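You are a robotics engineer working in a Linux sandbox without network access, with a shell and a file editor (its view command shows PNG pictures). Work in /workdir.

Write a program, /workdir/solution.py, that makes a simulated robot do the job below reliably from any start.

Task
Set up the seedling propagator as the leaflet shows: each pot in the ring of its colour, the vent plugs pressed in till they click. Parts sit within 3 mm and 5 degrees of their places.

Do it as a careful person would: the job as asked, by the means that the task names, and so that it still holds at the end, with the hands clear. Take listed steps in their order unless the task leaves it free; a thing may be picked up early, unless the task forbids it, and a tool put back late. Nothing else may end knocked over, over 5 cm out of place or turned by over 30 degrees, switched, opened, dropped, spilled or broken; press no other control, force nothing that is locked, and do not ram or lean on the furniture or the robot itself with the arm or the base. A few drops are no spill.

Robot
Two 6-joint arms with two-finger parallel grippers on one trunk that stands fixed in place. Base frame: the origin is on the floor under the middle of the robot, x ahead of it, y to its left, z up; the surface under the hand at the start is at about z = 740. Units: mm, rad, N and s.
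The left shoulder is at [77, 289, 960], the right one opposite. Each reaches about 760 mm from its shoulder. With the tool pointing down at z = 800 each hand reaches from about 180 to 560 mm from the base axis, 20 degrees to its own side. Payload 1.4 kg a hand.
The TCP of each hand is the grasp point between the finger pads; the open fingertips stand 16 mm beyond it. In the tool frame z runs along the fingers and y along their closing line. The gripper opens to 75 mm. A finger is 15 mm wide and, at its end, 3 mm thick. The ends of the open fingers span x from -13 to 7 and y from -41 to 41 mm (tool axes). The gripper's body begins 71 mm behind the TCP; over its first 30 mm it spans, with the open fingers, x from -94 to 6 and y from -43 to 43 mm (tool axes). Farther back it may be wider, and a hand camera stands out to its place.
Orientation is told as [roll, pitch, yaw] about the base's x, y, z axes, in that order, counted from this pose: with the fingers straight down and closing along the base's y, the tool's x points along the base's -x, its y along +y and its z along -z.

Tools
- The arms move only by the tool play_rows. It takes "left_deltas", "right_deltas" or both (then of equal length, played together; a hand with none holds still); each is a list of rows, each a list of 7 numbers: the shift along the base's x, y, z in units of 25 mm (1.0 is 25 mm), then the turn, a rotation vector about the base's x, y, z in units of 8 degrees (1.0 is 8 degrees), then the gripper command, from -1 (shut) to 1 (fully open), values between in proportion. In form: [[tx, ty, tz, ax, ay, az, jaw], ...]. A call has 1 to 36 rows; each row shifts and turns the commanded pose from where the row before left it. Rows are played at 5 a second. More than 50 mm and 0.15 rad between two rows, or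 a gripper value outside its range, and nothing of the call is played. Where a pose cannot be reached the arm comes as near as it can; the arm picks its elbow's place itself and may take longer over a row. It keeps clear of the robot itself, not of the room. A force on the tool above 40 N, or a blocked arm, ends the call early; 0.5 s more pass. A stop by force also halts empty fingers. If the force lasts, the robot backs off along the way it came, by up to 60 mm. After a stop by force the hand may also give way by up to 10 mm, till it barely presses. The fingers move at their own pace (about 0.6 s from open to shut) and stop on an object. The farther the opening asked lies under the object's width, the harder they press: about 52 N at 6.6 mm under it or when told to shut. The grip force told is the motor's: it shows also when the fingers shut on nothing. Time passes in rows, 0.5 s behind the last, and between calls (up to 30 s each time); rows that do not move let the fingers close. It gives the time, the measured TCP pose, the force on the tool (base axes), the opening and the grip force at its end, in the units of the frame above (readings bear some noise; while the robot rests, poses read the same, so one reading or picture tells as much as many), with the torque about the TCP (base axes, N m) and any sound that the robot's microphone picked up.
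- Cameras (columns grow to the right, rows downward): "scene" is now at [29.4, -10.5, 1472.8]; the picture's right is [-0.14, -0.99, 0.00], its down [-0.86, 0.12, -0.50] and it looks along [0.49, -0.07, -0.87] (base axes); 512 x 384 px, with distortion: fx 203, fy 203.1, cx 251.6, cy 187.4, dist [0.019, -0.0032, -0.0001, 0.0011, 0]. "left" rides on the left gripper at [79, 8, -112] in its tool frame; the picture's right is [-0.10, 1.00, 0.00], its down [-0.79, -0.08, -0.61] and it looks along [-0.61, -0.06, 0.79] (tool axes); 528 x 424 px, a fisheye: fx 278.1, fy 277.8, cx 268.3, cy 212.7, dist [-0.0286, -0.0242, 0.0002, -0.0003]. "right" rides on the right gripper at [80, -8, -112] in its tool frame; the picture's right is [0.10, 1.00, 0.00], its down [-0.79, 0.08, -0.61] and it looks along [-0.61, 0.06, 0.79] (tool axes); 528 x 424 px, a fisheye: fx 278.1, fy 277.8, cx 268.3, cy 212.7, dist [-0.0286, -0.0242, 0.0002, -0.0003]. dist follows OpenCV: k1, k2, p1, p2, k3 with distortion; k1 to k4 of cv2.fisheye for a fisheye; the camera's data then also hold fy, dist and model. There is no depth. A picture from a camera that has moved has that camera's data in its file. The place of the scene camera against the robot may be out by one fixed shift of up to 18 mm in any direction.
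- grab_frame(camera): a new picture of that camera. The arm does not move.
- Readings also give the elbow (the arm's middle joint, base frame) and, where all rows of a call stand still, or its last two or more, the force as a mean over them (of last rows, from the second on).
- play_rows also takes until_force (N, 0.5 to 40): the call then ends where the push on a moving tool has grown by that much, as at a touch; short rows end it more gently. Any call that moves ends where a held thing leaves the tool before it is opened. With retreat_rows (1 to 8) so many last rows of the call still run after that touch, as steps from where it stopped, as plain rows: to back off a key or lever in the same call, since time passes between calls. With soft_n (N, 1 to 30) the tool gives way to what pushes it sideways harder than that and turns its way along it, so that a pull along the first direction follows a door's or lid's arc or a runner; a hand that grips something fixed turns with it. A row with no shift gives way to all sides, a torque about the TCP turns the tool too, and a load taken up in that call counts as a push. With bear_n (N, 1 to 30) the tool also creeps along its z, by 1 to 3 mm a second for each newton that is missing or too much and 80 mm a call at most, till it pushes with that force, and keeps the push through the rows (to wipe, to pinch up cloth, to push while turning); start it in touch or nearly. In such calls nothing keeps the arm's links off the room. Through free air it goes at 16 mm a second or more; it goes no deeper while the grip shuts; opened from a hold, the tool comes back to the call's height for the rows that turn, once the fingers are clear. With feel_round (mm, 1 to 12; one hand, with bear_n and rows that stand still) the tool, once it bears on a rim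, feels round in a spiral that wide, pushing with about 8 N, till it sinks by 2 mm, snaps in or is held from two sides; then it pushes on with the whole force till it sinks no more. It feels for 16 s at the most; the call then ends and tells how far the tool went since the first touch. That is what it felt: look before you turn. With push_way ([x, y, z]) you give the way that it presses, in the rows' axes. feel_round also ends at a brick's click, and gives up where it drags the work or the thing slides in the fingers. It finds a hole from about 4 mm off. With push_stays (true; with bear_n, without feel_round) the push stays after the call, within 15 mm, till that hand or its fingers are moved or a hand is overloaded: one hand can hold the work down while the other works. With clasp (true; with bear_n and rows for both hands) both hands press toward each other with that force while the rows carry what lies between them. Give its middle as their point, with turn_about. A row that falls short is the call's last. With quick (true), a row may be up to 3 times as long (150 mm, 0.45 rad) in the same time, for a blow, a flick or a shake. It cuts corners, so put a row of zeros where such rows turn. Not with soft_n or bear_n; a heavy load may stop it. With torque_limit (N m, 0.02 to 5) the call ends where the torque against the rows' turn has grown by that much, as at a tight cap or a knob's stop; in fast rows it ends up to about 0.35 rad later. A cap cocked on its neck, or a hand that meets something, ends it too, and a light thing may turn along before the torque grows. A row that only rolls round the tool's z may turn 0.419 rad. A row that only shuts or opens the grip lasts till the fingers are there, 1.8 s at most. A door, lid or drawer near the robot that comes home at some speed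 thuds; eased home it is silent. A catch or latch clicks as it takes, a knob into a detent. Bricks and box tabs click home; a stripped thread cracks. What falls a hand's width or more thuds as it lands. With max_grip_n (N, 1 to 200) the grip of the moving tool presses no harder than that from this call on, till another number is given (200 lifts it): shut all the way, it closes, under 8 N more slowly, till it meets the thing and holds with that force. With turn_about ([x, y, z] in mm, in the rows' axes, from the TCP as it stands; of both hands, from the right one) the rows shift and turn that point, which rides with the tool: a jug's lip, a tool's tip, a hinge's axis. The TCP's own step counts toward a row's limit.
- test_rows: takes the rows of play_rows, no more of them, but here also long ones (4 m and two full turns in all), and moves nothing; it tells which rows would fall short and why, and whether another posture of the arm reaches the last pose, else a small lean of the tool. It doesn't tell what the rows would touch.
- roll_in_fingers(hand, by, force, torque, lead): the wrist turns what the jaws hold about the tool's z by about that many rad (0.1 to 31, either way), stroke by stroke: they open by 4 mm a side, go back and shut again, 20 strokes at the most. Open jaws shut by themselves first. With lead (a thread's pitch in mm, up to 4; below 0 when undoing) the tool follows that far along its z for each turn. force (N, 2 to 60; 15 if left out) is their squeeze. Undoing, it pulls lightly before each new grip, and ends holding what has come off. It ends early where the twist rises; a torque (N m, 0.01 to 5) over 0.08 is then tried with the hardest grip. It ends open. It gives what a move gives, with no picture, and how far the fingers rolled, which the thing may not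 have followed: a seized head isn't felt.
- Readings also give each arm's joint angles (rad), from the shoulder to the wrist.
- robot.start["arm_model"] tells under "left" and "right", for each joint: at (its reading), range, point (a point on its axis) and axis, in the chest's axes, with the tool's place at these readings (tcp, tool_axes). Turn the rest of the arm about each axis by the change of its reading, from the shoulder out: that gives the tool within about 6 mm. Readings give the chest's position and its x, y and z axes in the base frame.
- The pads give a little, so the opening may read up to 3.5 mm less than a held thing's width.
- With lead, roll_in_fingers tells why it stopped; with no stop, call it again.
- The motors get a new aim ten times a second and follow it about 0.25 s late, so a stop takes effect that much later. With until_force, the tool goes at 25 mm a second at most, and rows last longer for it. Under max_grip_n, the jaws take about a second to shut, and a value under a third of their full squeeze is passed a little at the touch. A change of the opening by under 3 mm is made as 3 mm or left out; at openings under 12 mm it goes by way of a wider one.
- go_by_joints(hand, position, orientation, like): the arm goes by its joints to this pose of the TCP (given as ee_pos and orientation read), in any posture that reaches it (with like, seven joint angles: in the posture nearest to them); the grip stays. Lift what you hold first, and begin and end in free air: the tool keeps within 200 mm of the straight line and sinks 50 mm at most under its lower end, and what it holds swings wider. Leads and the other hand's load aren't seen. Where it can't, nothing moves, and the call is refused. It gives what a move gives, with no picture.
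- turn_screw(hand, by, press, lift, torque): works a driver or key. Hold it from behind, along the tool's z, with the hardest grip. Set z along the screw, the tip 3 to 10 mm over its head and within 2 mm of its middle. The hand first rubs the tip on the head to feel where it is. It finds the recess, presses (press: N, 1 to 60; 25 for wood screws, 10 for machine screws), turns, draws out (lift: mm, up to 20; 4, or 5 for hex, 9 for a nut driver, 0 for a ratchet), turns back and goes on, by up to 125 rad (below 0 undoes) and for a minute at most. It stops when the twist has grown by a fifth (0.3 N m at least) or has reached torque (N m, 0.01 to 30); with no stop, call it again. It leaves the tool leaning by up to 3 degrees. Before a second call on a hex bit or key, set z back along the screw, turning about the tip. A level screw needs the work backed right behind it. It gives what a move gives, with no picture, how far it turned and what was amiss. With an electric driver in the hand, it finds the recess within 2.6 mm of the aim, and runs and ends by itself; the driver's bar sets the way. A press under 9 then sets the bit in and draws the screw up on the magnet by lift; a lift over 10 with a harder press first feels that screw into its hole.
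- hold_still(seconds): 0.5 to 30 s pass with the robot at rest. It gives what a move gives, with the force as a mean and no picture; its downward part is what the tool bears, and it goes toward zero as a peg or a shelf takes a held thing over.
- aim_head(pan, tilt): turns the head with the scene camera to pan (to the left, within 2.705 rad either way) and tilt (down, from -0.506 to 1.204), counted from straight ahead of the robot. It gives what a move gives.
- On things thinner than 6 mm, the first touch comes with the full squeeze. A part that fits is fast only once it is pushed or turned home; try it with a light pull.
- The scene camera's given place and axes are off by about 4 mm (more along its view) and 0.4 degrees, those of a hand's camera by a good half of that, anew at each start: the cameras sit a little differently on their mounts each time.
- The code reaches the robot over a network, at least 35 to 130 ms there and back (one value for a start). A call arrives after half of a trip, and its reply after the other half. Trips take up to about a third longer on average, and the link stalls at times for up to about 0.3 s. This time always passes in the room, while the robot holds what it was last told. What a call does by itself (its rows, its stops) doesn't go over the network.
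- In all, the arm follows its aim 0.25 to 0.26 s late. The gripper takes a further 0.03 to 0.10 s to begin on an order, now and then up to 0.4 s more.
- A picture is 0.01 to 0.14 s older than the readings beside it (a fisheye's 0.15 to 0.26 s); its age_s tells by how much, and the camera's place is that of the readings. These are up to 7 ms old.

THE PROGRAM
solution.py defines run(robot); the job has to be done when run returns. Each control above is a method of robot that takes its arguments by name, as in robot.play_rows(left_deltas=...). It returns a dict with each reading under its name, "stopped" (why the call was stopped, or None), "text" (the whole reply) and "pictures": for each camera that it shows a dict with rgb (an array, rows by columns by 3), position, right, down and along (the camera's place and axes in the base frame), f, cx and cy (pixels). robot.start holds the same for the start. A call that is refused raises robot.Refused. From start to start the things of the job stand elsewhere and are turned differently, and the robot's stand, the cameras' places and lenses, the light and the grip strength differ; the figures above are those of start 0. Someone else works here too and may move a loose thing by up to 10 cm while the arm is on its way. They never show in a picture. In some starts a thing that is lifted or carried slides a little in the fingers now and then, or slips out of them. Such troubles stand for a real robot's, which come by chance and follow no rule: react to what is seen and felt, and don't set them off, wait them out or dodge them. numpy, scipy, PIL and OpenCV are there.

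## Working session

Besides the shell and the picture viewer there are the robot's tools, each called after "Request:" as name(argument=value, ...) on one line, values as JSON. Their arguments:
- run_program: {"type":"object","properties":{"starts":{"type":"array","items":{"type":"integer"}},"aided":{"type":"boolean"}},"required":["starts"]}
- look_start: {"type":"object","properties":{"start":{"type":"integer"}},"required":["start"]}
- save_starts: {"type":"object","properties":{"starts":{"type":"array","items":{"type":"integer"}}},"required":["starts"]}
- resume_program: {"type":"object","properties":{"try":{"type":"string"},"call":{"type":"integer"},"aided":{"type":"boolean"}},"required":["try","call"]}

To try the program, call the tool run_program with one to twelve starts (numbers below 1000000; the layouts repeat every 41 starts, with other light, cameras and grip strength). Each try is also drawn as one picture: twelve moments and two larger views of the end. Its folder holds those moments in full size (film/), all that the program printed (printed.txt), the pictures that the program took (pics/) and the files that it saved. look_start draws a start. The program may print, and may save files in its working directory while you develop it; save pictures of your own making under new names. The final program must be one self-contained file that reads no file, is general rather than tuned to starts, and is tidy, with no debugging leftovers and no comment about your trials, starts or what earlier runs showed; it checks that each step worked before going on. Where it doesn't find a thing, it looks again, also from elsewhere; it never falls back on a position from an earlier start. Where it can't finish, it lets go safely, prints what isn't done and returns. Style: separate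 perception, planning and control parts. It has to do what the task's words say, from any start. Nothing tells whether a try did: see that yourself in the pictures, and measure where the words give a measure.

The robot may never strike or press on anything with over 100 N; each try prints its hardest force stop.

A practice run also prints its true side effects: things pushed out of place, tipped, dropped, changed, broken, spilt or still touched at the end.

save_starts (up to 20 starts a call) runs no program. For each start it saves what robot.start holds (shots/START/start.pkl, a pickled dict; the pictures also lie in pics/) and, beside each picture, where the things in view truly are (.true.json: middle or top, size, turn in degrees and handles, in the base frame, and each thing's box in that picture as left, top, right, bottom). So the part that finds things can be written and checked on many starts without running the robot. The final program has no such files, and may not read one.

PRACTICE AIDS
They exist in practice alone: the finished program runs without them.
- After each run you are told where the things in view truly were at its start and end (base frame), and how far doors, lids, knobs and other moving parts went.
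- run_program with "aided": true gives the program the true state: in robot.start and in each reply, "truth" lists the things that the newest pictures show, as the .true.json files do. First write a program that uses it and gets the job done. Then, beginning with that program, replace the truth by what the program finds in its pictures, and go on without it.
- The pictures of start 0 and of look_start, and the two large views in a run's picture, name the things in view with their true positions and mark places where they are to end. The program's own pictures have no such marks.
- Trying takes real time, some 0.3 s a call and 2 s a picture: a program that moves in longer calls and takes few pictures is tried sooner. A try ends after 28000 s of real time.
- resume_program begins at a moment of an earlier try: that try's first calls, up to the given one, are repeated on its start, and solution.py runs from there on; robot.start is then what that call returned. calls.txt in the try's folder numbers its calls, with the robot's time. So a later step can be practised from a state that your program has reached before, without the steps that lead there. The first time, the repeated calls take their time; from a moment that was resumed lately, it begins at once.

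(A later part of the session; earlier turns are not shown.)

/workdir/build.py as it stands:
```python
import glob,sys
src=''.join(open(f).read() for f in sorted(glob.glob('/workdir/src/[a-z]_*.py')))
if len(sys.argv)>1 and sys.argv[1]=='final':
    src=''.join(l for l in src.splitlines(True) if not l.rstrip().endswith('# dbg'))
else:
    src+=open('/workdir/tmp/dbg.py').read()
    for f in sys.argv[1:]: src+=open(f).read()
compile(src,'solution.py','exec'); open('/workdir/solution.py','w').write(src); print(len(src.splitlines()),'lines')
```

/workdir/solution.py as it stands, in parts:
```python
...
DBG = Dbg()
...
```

```bash
cd /workdir && cut -c1-170 tmp/fa_056.txt | head -30; rm -rf tmp/src_056 && cp -r src tmp/src_056 && python build.py final && cp solution.py tmp/final_056.py && grep -c "DBG\|dbg\|_next_move" solution.py; awk 'length>120' solution.py; python -m pyflakes solution.py 2>&1 | head; md5sum solution.py; wc -l solution.py; cat tmp/meas.py
```

```text
0 sim 573  22 tr:r10/15(8.3)> do:l47/35(2.8) 
1 sim 518  13 or:r42/35(3.2) do:l47/40(9.0)> do:r47/35(3.0) 
2 sim 491  17 do:r13/35(2.7) 
3 sim 554  16 do:l47/10(0.0) 
4 sim 515  15 tu:r22/-25(5.5)> pl:l28/10(0.0) 
5 sim 736  23 tr:r10/20(28.7)> bl:r42/10(3.2)> ye:r42/10(3.5)> ra:r26/45(6.8)> pl:l28/20(3.4)> do:l13/55(10.8)> pl:l28/20(4.1)> 
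6 sim 545  19 ra:r26/25(4.1) do:l13/25(5.6)> 
7 sim 537  14 do:l47/25(0.9) 
8 sim 575  20 tr:r10/15(14.8)> do:l13/45(16.7)> do:r13/50(9.0)> 
9 sim 518  28 do:l47/25(0.8) 
10 sim 553  22 do:l13/25(1.0) pl:r28/-10(4.5) 
11 sim 537  14 do:l13/10(0.1) 
12 sim 486  20 ye:r42/40(4.6) 
13 sim 577  28 wh:r42/50(8.1)> do:l47/35(11.7)> do:l13/45(7.3) pl:l28/40(4.4)
14 sim 579  16 tr:r10/15(16.3)> ra:r7/40(4.3) do:l47/20(4.0)> 
15 sim 606  16 tr:l10/25(18.2)> ra:r26/40(7.6) or:r42/35(3.6) pl:l28/35(5.3)> 
16 sim 512  14 do:l13/40(5.1) 
17 sim 609  15 tu:l22/35(3.3) wh:l42/45(6.9) ye:r42/10(4.1)> do:l13/40(4.9) 
18 sim 503  16 do:l47/40(4.4) 
19 sim 517  15 do:l13/20(0.4) 
20 sim 508  14 do:l13/10(3.9)> 
21 sim 542  18 do:l13/15(0.2) 
22 sim 581  20 ra:r7/35(3.9) do:l47/25(4.0)> pl:r28/50(8.4)> 
23 sim 553  20 ye:r42/40(5.5)> 
24 sim 518  19 do:l47/10(0.0) 
25 sim 478  20 do:l13/20(0.7) 
26 sim 575  28 wh:r42/10(3.3)> ra:r16/45(20.2)> ye:r42/40(4.4) do:l13/45(8.2)> 
27 sim 551  17 ra:r26/25(3.7)> or:r42/35(3.3) 
28 sim 561  23 tu:r22/-30(5.9)> fl:r12/-50(5.6)> bl:r42/-10(3.6) 
29 sim 475  16 or:r42/-10(5.0) 
2320 lines
0
python3.13: No module named pyflakes
1f62520457fa8b735b354db8a5cf81ee  solution.py
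2320 solution.py
# measures end positions typed from the run's truth lines
import numpy as np,sys
R={"y":(56,27),"w":(56,-27),"b":(-56,27),"o":(-56,-27)}
def rot(a): a=np.radians(a); return np.array([[np.cos(a),-np.sin(a)],[np.sin(a),np.cos(a)]])
for l in sys.stdin:
    if not l.strip(): continue
    n,*v=l.split(); v=np.array(v,float)
    tray,rack,dome=v[:9].reshape(3,3); o,w,b,y,tube,fl,p1,p2=v[9:].reshape(-1,2)
    L=np.linalg.norm; da=lambda a,b:abs((a-b+90)%180-90)
    pots={k:L(p-rack[:2]-rot(rack[2])@R[k]) for k,p in dict(y=y,w=w,b=b,o=o).items()}
    pl=[min(L(p-dome[:2]-rot(dome[2])@[s*55.2,0]) for s in(1,-1)) for p in(p1,p2)]
    print(n,f'rack {L(rack[:2]-tray[:2]):.1f}/{da(rack[2],tray[2]):.0f}deg dome {L(dome[:2]-tray[:2]):.1f}/{da(dome[2],tray[2]):.0f}deg tube {L(tube-rack[:2]):.1f} float {L(fl-tube):.1f}',*[f'{k} {d:.1f}' for k,d in pots.items()],'plugs',np.round(pl,1))
```

Request:
run_program(starts=[500,503,506,509,512,515], aided=false)

```text
start 500: the program ran to its end; ended at 888 s after 582 calls; force stops 0; side effects: none; picture: runs/056_start500/film.png
truly, at the start (base frame, mm): green water tray middle [590.0, -141.0, 757.0], turned 170.0 degrees; grey pot rack middle [668.0, -388.0, 762.0], turned -100.0 degrees; clear dome middle [676.0, 107.0, 790.0], turned 95.0 degrees; orange seedling pot middle [429.0, -443.0, 774.0], turned -31.0 degrees; white seedling pot middle [435.0, -373.0, 773.0], turned -86.0 degrees; blue seedling pot middle [419.0, -153.0, 774.0], turned 171.0 degrees; yellow seedling pot middle [537.0, -397.0, 773.0], turned -102.0 degrees; black gauge tube middle [370.0, 124.0, 762.0], turned -91.0 degrees; orange float middle [440.0, 3.0, 773.0], turned 87.0 degrees; red vent plug middle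 [514.0, -2.0, 750.0], turned -180.0 degrees; red vent plug middle [448.0, 189.0, 750.0], turned 48.0 degrees; sealed seedling dish middle [445.0, 320.0, 748.0], turned 90.0 degrees; white seedling box right front ear middle [417.0, 413.0, 741.0], turned to -0.0 degrees (shut 90.0, open 0.0)
truly, at the end (base frame, mm): green water tray middle [545.0, -159.0, 757.0], turned 105.0 degrees; grey pot rack middle [545.0, -159.0, 766.0], turned -75.0 degrees; clear dome middle [545.0, -159.0, 816.0], turned 105.0 degrees; orange seedling pot middle [504.0, -111.0, 778.0], turned 43.0 degrees; white seedling pot middle [533.0, -220.0, 777.0], turned -57.0 degrees; blue seedling pot middle [558.0, -99.0, 778.0], turned -174.0 degrees; yellow seedling pot middle [586.0, -206.0, 777.0], turned -102.0 degrees; black gauge tube middle [545.0, -160.0, 766.0], turned -156.0 degrees; orange float middle [546.0, -160.0, 781.0], turned 56.0 degrees; red vent plug middle [530.0, -106.0, 848.0], turned -179.0 degrees; red vent plug middle [559.0, -212.0, 848.0], turned 3.0 degrees; white seedling box inner wall middle [372.0, 520.0, 741.0], turned to 0.0 degrees (shut 90.0, open 0.0); white seedling box right front ear middle [417.0, 413.0, 741.0], turned to -0.0 degrees (shut 90.0, open 0.0); white seedling box wall top middle [395.0, 520.0, 741.0], turned to -0.0 degrees (shut 90.0, open 0.0); white seedling box front wall middle [419.0, 520.0, 741.0], turned to -0.0 degrees (shut 90.0, open 0.0); sealed seedling dish middle [445.0, 320.0, 748.0], turned 90.0 degrees
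truly, parts that move: white seedling box right front ear turns from 90 (shut) to 0 (open) degrees: -0 at the start, -0 to -0 on the way, -0 at the end; white seedling box inner wall turns from 90 (shut) to 0 (open) degrees: 0 at the start, 0 to 0 on the way, 0 at the end; white seedling box wall top turns from 90 (shut) to 0 (open) degrees: -0 at the start, -0 to -0 on the way, -0 at the end; white seedling box front wall turns from 90 (shut) to 0 (open) degrees: -0 at the start, -0 to -0 on the way, -0 at the end; white seedling box right side turns from 90 (shut) to 0 (open) degrees: 0 at the start, 0 to 0 on the way, 0 at the end; white seedling box right back ear turns from 90 (shut) to 0 (open) degrees: 0 at the start, 0 to 0 on the way, 0 at the end; white seedling box right lid wing turns from 90 (shut) to 0 (open) degrees: 0 at the start, 0 to 0 on the way, 0 at the end
The propagator is set up.

start 503: the program ran to its end; ended at 1309 s after 668 calls; force stops 0; side effects: none; picture: runs/056_start503/film.png
truly, at the start (base frame, mm): green water tray middle [356.0, -50.0, 757.0], turned -98.0 degrees; grey pot rack middle [519.0, -300.0, 762.0], turned 79.0 degrees; clear dome middle [412.0, 202.0, 790.0], turned -152.0 degrees; orange seedling pot middle [496.0, -10.0, 774.0], turned -53.0 degrees; white seedling pot middle [321.0, -306.0, 773.0], turned 144.0 degrees; blue seedling pot middle [236.0, -248.0, 774.0], turned -68.0 degrees; yellow seedling pot middle [229.0, -155.0, 773.0], turned 35.0 degrees; black gauge tube middle [230.0, 226.0, 762.0], turned -10.0 degrees; orange float middle [272.0, 114.0, 773.0], turned 87.0 degrees; red vent plug middle [219.0, 73.0, 750.0], turned 63.0 degrees; red vent plug middle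 [228.0, 297.0, 750.0], turned -137.0 degrees; sealed seedling dish middle [295.0, 420.0, 748.0], turned 90.0 degrees; moss brick middle [415.0, 420.0, 748.0], turned -2.0 degrees
truly, at the end (base frame, mm): green water tray middle [355.0, -50.0, 757.0], turned -98.0 degrees; grey pot rack middle [354.0, -50.0, 766.0], turned 82.0 degrees; clear dome middle [355.0, -50.0, 816.0], turned 82.0 degrees; orange seedling pot middle [375.0, -110.0, 778.0], turned 26.0 degrees; white seedling pot middle [388.0, 2.0, 777.0], turned 151.0 degrees; blue seedling pot middle [321.0, -101.0, 778.0], turned -136.0 degrees; yellow seedling pot middle [337.0, 10.0, 777.0], turned -3.0 degrees; black gauge tube middle [353.0, -51.0, 766.0], turned 141.0 degrees; orange float middle [353.0, -51.0, 781.0], turned 66.0 degrees; red vent plug middle [347.0, -104.0, 848.0], turned 131.0 degrees; red vent plug middle [363.0, 5.0, 848.0], turned -53.0 degrees; sealed seedling dish middle [295.0, 420.0, 748.0], turned 90.0 degrees; white seedling box right front ear middle [267.0, 513.0, 741.0], turned to -0.0 degrees (shut 90.0, open 0.0); white seedling box right side middle [356.0, 513.0, 741.0], turned to 0.0 degrees (shut 90.0, open 0.0); moss brick middle [415.0, 420.0, 748.0], turned -2.0 degrees; white seedling box inner wall middle [222.0, 620.0, 741.0], turned to 0.0 degrees (shut 90.0, open 0.0)
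truly, parts that move: white seedling box right front ear turns from 90 (shut) to 0 (open) degrees: -0 at the start, -0 to -0 on the way, -0 at the end; white seedling box right side turns from 90 (shut) to 0 (open) degrees: 0 at the start, 0 to 0 on the way, 0 at the end; white seedling box inner wall turns from 90 (shut) to 0 (open) degrees: 0 at the start, 0 to 0 on the way, 0 at the end; white seedling box right back ear turns from 90 (shut) to 0 (open) degrees: 0 at the start, 0 to 0 on the way, 0 at the end; white seedling box right lid wing turns from 90 (shut) to 0 (open) degrees: 0 at the start, 0 to 0 on the way, 0 at the end
Trying again: the left arm was stopped (the held thing left the tool).
Trying again: the tube rests otherwise than it seemed to.
Trying again: the right arm was stopped (the held thing left the tool).
Trying again: the left arm was stopped (the held thing left the tool).
The propagator is set up.

start 506: the program ran to its end; ended at 918 s after 590 calls; force stops 0; side effects: none; picture: runs/056_start506/film.png
truly, at the start (base frame, mm): green water tray middle [575.0, 30.0, 757.0], turned -172.0 degrees; grey pot rack middle [733.0, -265.0, 762.0], turned -91.0 degrees; clear dome middle [572.0, 245.0, 790.0], turned 134.0 degrees; orange seedling pot middle [345.0, -355.0, 774.0], turned -119.0 degrees; white seedling pot middle [451.0, -339.0, 773.0], turned -3.0 degrees; blue seedling pot middle [420.0, -22.0, 774.0], turned 1.0 degrees; yellow seedling pot middle [422.0, -184.0, 773.0], turned 133.0 degrees; black gauge tube middle [407.0, 87.0, 762.0], turned -77.0 degrees; orange float middle [343.0, 57.0, 773.0], turned 75.0 degrees; red vent plug middle [408.0, 192.0, 750.0], turned 24.0 degrees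; red vent plug middle [354.0, -94.0, 750.0], turned -59.0 degrees; sealed seedling dish middle [395.0, 420.0, 748.0], turned 90.0 degrees; moss brick middle [515.0, 420.0, 748.0], turned -2.0 degrees
truly, at the end (base frame, mm): green water tray middle [531.0, -142.0, 757.0], turned 120.0 degrees; grey pot rack middle [531.0, -143.0, 766.0], turned -60.0 degrees; clear dome middle [531.0, -144.0, 816.0], turned 120.0 degrees; orange seedling pot middle [480.0, -106.0, 778.0], turned -104.0 degrees; white seedling pot middle [536.0, -204.0, 777.0], turned 26.0 degrees; blue seedling pot middle [528.0, -81.0, 778.0], turned 31.0 degrees; yellow seedling pot middle [583.0, -178.0, 777.0], turned 147.0 degrees; black gauge tube middle [530.0, -142.0, 766.0], turned -107.0 degrees; orange float middle [531.0, -142.0, 781.0], turned 30.0 degrees; red vent plug middle [558.0, -191.0, 848.0], turned -21.0 degrees; red vent plug middle [503.0, -96.0, 848.0], turned -104.0 degrees; sealed seedling dish middle [395.0, 420.0, 748.0], turned 90.0 degrees; white seedling box right front ear middle [367.0, 513.0, 741.0], turned to -0.0 degrees (shut 90.0, open 0.0); white seedling box inner wall middle [322.0, 620.0, 741.0], turned to 0.0 degrees (shut 90.0, open 0.0); white seedling box wall top middle [345.0, 620.0, 741.0], turned to -0.0 degrees (shut 90.0, open 0.0); white seedling box front wall middle [369.0, 620.0, 741.0], turned to -0.0 degrees (shut 90.0, open 0.0)
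truly, parts that move: white seedling box right front ear turns from 90 (shut) to 0 (open) degrees: -0 at the start, -0 to -0 on the way, -0 at the end; white seedling box inner wall turns from 90 (shut) to 0 (open) degrees: 0 at the start, 0 to 0 on the way, 0 at the end; white seedling box wall top turns from 90 (shut) to 0 (open) degrees: -0 at the start, -0 to -0 on the way, -0 at the end; white seedling box front wall turns from 90 (shut) to 0 (open) degrees: -0 at the start, -0 to -0 on the way, -0 at the end; white seedling box right side turns from 90 (shut) to 0 (open) degrees: 0 at the start, 0 to 0 on the way, 0 at the end; white seedling box right back ear turns from 90 (shut) to 0 (open) degrees: 0 at the start, 0 to 0 on the way, 0 at the end; white seedling box right lid wing turns from 90 (shut) to 0 (open) degrees: 0 at the start, 0 to 0 on the way, 0 at the end
The propagator is set up.

start 509: the program ran to its end; ended at 991 s after 554 calls; force stops 0; side effects: none; picture: runs/056_start509/film.png
truly, at the start (base frame, mm): green water tray middle [601.0, 8.0, 757.0], turned -94.0 degrees; grey pot rack middle [489.0, -468.0, 762.0], turned 114.0 degrees; clear dome middle [447.0, 164.0, 790.0], turned 87.0 degrees; orange seedling pot middle [326.0, -286.0, 774.0], turned 172.0 degrees; white seedling pot middle [506.0, -177.0, 773.0], turned -54.0 degrees; blue seedling pot middle [347.0, -441.0, 774.0], turned -26.0 degrees; yellow seedling pot middle [395.0, -293.0, 773.0], turned -94.0 degrees; black gauge tube middle [474.0, -94.0, 762.0], turned -84.0 degrees; orange float middle [434.0, -78.0, 773.0], turned 125.0 degrees; red vent plug middle [349.0, 72.0, 750.0], turned -8.0 degrees; red vent plug middle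 [296.0, 150.0, 750.0], turned 133.0 degrees; sealed seedling dish middle [345.0, 320.0, 748.0], turned 90.0 degrees; moss brick middle [465.0, 320.0, 748.0], turned -2.0 degrees; white seedling box right front ear middle [317.0, 413.0, 741.0], turned to -0.0 degrees (shut 90.0, open 0.0); white seedling box right side middle [406.0, 413.0, 741.0], turned to 0.0 degrees (shut 90.0, open 0.0); white seedling box right back ear middle [493.0, 413.0, 741.0], turned to 0.0 degrees (shut 90.0, open 0.0)
truly, at the end (base frame, mm): green water tray middle [599.0, 8.0, 757.0], turned -93.0 degrees; grey pot rack middle [598.0, 9.0, 766.0], turned 87.0 degrees; clear dome middle [600.0, 9.0, 816.0], turned 87.0 degrees; orange seedling pot middle [621.0, -47.0, 778.0], turned 153.0 degrees; white seedling pot middle [628.0, 65.0, 777.0], turned -73.0 degrees; blue seedling pot middle [567.0, -46.0, 778.0], turned 31.0 degrees; yellow seedling pot middle [575.0, 66.0, 777.0], turned -7.0 degrees; black gauge tube middle [598.0, 10.0, 766.0], turned -63.0 degrees; orange float middle [599.0, 9.0, 781.0], turned 138.0 degrees; red vent plug middle [603.0, 64.0, 848.0], turned 108.0 degrees; red vent plug middle [597.0, -46.0, 848.0], turned 86.0 degrees; white seedling box right front ear middle [317.0, 413.0, 741.0], turned to -0.0 degrees (shut 90.0, open 0.0); white seedling box inner wall middle [272.0, 520.0, 741.0], turned to 0.0 degrees (shut 90.0, open 0.0); white seedling box wall top middle [295.0, 520.0, 741.0], turned to -0.0 degrees (shut 90.0, open 0.0); white seedling box front wall middle [319.0, 520.0, 741.0], turned to -0.0 degrees (shut 90.0, open 0.0); sealed seedling dish middle [345.0, 320.0, 748.0], turned 90.0 degrees
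truly, parts that move: white seedling box right front ear turns from 90 (shut) to 0 (open) degrees: -0 at the start, -0 to -0 on the way, -0 at the end; white seedling box right side turns from 90 (shut) to 0 (open) degrees: 0 at the start, 0 to 0 on the way, 0 at the end; white seedling box right back ear turns from 90 (shut) to 0 (open) degrees: 0 at the start, 0 to 0 on the way, 0 at the end; white seedling box inner wall turns from 90 (shut) to 0 (open) degrees: 0 at the start, 0 to 0 on the way, 0 at the end; white seedling box wall top turns from 90 (shut) to 0 (open) degrees: -0 at the start, -0 to -0 on the way, -0 at the end; white seedling box front wall turns from 90 (shut) to 0 (open) degrees: -0 at the start, -0 to -0 on the way, -0 at the end; white seedling box right lid wing turns from 90 (shut) to 0 (open) degrees: 0 at the start, 0 to 0 on the way, 0 at the end
Trying again: the plug cannot be put down as it is held.
The propagator is set up.

start 512: the program ran to its end; ended at 753 s after 480 calls; force stops 0; side effects: none; picture: runs/056_start512/film.png
truly, at the start (base frame, mm): green water tray middle [537.0, -171.0, 757.0], turned -70.0 degrees; grey pot rack middle [568.0, -417.0, 762.0], turned -92.0 degrees; clear dome middle [495.0, 142.0, 790.0], turned 78.0 degrees; orange seedling pot middle [382.0, -509.0, 774.0], turned 42.0 degrees; white seedling pot middle [374.0, -391.0, 773.0], turned 11.0 degrees; blue seedling pot middle [338.0, -194.0, 774.0], turned 109.0 degrees; yellow seedling pot middle [362.0, -117.0, 773.0], turned 84.0 degrees; black gauge tube middle [272.0, -223.0, 762.0], turned 130.0 degrees; orange float middle [274.0, 56.0, 773.0], turned 70.0 degrees; red vent plug middle [355.0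, -54.0, 750.0], turned -91.0 degrees; red vent plug middle [363.0, 27.0, 750.0], turned 138.0 degrees; sealed seedling dish middle [345.0, 320.0, 748.0], turned 90.0 degrees; moss brick middle [465.0, 320.0, 748.0], turned -2.0 degrees; white seedling box right front ear middle [317.0, 413.0, 741.0], turned to -0.0 degrees (shut 90.0, open 0.0); white seedling box right side middle [406.0, 413.0, 741.0], turned to 0.0 degrees (shut 90.0, open 0.0)
truly, at the end (base frame, mm): green water tray middle [536.0, -171.0, 757.0], turned -70.0 degrees; grey pot rack middle [537.0, -172.0, 766.0], turned -70.0 degrees; clear dome middle [535.0, -171.0, 816.0], turned 110.0 degrees; orange seedling pot middle [493.0, -127.0, 778.0], turned 92.0 degrees; white seedling pot middle [530.0, -234.0, 777.0], turned 31.0 degrees; blue seedling pot middle [542.0, -109.0, 778.0], turned 99.0 degrees; yellow seedling pot middle [582.0, -216.0, 777.0], turned 59.0 degrees; black gauge tube middle [537.0, -173.0, 766.0], turned 79.0 degrees; orange float middle [536.0, -173.0, 781.0], turned 31.0 degrees; red vent plug middle [555.0, -223.0, 848.0], turned -132.0 degrees; red vent plug middle [516.0, -120.0, 848.0], turned 113.0 degrees; white seedling box right front ear middle [317.0, 413.0, 741.0], turned to -0.0 degrees (shut 90.0, open 0.0); white seedling box inner wall middle [272.0, 520.0, 741.0], turned to 0.0 degrees (shut 90.0, open 0.0); white seedling box wall top middle [295.0, 520.0, 741.0], turned to -0.0 degrees (shut 90.0, open 0.0); white seedling box front wall middle [319.0, 520.0, 741.0], turned to -0.0 degrees (shut 90.0, open 0.0); sealed seedling dish middle [345.0, 320.0, 748.0], turned 90.0 degrees
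truly, parts that move: white seedling box right front ear turns from 90 (shut) to 0 (open) degrees: -0 at the start, -0 to -0 on the way, -0 at the end; white seedling box right side turns from 90 (shut) to 0 (open) degrees: 0 at the start, 0 to 0 on the way, 0 at the end; white seedling box inner wall turns from 90 (shut) to 0 (open) degrees: 0 at the start, 0 to 0 on the way, 0 at the end; white seedling box wall top turns from 90 (shut) to 0 (open) degrees: -0 at the start, -0 to -0 on the way, -0 at the end; white seedling box front wall turns from 90 (shut) to 0 (open) degrees: -0 at the start, -0 to -0 on the way, -0 at the end; white seedling box right back ear turns from 90 (shut) to 0 (open) degrees: 0 at the start, 0 to 0 on the way, 0 at the end; white seedling box right lid wing turns from 90 (shut) to 0 (open) degrees: 0 at the start, 0 to 0 on the way, 0 at the end
The propagator is set up.

start 515: the program ran to its end; ended at 738 s after 443 calls; force stops 0; side effects: none; picture: runs/056_start515/film.png
truly, at the start (base frame, mm): green water tray middle [344.0, -94.0, 757.0], turned 90.0 degrees; grey pot rack middle [632.0, -264.0, 762.0], turned -147.0 degrees; clear dome middle [586.0, 170.0, 790.0], turned -7.0 degrees; orange seedling pot middle [379.0, -268.0, 774.0], turned 0.0 degrees; white seedling pot middle [507.0, -104.0, 773.0], turned 178.0 degrees; blue seedling pot middle [414.0, -423.0, 774.0], turned 54.0 degrees; yellow seedling pot middle [647.0, -60.0, 773.0], turned -101.0 degrees; black gauge tube middle [534.0, -45.0, 762.0], turned -132.0 degrees; orange float middle [368.0, 120.0, 773.0], turned 128.0 degrees; red vent plug middle [395.0, 198.0, 750.0], turned 57.0 degrees; red vent plug middle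 [291.0, 177.0, 750.0], turned -161.0 degrees; sealed seedling dish middle [395.0, 420.0, 748.0], turned 90.0 degrees; moss brick middle [515.0, 420.0, 748.0], turned -2.0 degrees; orange seal ring middle [475.0, -725.0, 742.0], turned 90.0 degrees; white seedling box right front ear middle [367.0, 513.0, 741.0], turned to -0.0 degrees (shut 90.0, open 0.0)
truly, at the end (base frame, mm): green water tray middle [343.0, -94.0, 757.0], turned 90.0 degrees; grey pot rack middle [344.0, -95.0, 766.0], turned 89.0 degrees; clear dome middle [343.0, -94.0, 816.0], turned -91.0 degrees; orange seedling pot middle [370.0, -151.0, 778.0], turned 0.0 degrees; white seedling pot middle [371.0, -39.0, 777.0], turned 177.0 degrees; blue seedling pot middle [316.0, -151.0, 778.0], turned 99.0 degrees; yellow seedling pot middle [319.0, -40.0, 777.0], turned -27.0 degrees; black gauge tube middle [344.0, -96.0, 766.0], turned -134.0 degrees; orange float middle [345.0, -97.0, 781.0], turned 112.0 degrees; red vent plug middle [344.0, -39.0, 848.0], turned 26.0 degrees; red vent plug middle [343.0, -149.0, 848.0], turned -177.0 degrees; sealed seedling dish middle [395.0, 420.0, 748.0], turned 90.0 degrees; white seedling box right front ear middle [367.0, 513.0, 741.0], turned to -0.0 degrees (shut 90.0, open 0.0); white seedling box inner wall middle [322.0, 620.0, 741.0], turned to 0.0 degrees (shut 90.0, open 0.0); white seedling box wall top middle [345.0, 620.0, 741.0], turned to -0.0 degrees (shut 90.0, open 0.0); white seedling box front wall middle [369.0, 620.0, 741.0], turned to -0.0 degrees (shut 90.0, open 0.0)
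truly, parts that move: white seedling box right front ear turns from 90 (shut) to 0 (open) degrees: -0 at the start, -0 to -0 on the way, -0 at the end; white seedling box inner wall turns from 90 (shut) to 0 (open) degrees: 0 at the start, 0 to 0 on the way, 0 at the end; white seedling box wall top turns from 90 (shut) to 0 (open) degrees: -0 at the start, -0 to -0 on the way, -0 at the end; white seedling box front wall turns from 90 (shut) to 0 (open) degrees: -0 at the start, -0 to -0 on the way, -0 at the end; white seedling box right side turns from 90 (shut) to 0 (open) degrees: 0 at the start, 0 to 0 on the way, 0 at the end; white seedling box right back ear turns from 90 (shut) to 0 (open) degrees: 0 at the start, 0 to 0 on the way, 0 at the end; white seedling box right lid wing turns from 90 (shut) to 0 (open) degrees: 0 at the start, 0 to 0 on the way, 0 at the end
The propagator is set up.
```

```bash
cd /workdir && python tmp/meas.py <<'EOF'
500 545 -159 105 545 -159 -75 545 -159 105 504 -111 533 -220 558 -99 586 -206 545 -160 546 -160 530 -106 559 -212
503 355 -50 -98 354 -50 82 355 -50 82 375 -110 388 2 321 -101 337 10 353 -51 353 -51 347 -104 363 5
506 531 -142 120 531 -143 -60 531 -144 120 480 -106 536 -204 528 -81 583 -178 530 -142 531 -142 558 -191 503 -96
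509 599 8 -93 598 9 87 600 9 87 621 -47 628 65 567 -46 575 66 598 10 599 9 603 64 597 -46
512 536 -171 -70 537 -172 -70 535 -171 110 493 -127 530 -234 542 -109 582 -216 537 -173 536 -173 555 -223 516 -120
515 343 -94 90 344 -95 89 343 -94 -91 370 -151 371 -39 316 -151 319 -40 344 -96 345 -97 344 -39 343 -149
EOF
for s in 500 503 506 509 512 515; do echo $s $(grep -ci "click" runs/056_start$s/calls.txt) $(grep -ci "thud" runs/056_start$s/calls.txt); done; head -c 600 runs/056_start500/calls.txt
```

```text
500 rack 0.0/0deg dome 0.0/0deg tube 1.0 float 1.0 y 0.4 w 0.4 b 1.8 o 1.0 plugs [0.8 0.4]
503 rack 1.0/0deg dome 0.0/0deg tube 1.4 float 0.0 y 2.1 w 0.6 b 1.7 o 2.2 plugs [0.7 0.5]
506 rack 1.0/0deg dome 2.0/0deg tube 1.4 float 1.0 y 0.6 w 1.1 b 1.6 o 2.0 plugs [1.  0.4]
509 rack 1.4/0deg dome 1.4/0deg tube 1.0 float 1.4 y 1.1 w 1.5 b 1.2 o 1.7 plugs [0.2 0.2]
512 rack 1.4/0deg dome 1.0/0deg tube 1.0 float 1.0 y 0.8 w 0.8 b 1.7 o 1.7 plugs [1.1 0.9]
515 rack 1.4/1deg dome 0.0/1deg tube 1.0 float 1.4 y 1.8 w 1.1 b 0.5 o 0.5 plugs [0.2 1. ]
500 0 0
503 0 0
506 0 0
509 0 0
512 0 0
515 0 0
1 7.0 s play_rows
2 11.2 s play_rows
3 12.3 s aim_head
4 12.4 s grab_frame
5 18.8 s play_rows
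6 18.8 s grab_frame
7 22.4 s play_rows
8 22.4 s grab_frame
9 26.0 s play_rows
10 26.1 s grab_frame
11 29.2 s play_rows
12 29.3 s grab_frame
13 34.8 s play_rows
14 34.9 s grab_frame
15 38.2 s play_rows
16 38.3 s grab_frame
17 42.5 s play_rows
18 42.5 s grab_frame
19 46.0 s play_rows
20 46.1 s grab_frame
21 49.6 s play_rows
22 49.6 s grab_frame
23 52.8 s play_rows
24 52.8 s grab_frame
25 58.4 s play_rows
26 58.4 s grab_frame
27 61.7 s play_rows
28 61.8 s grab_frame
29 97.5 s play_rows
30 97.6 s grab_fra
```

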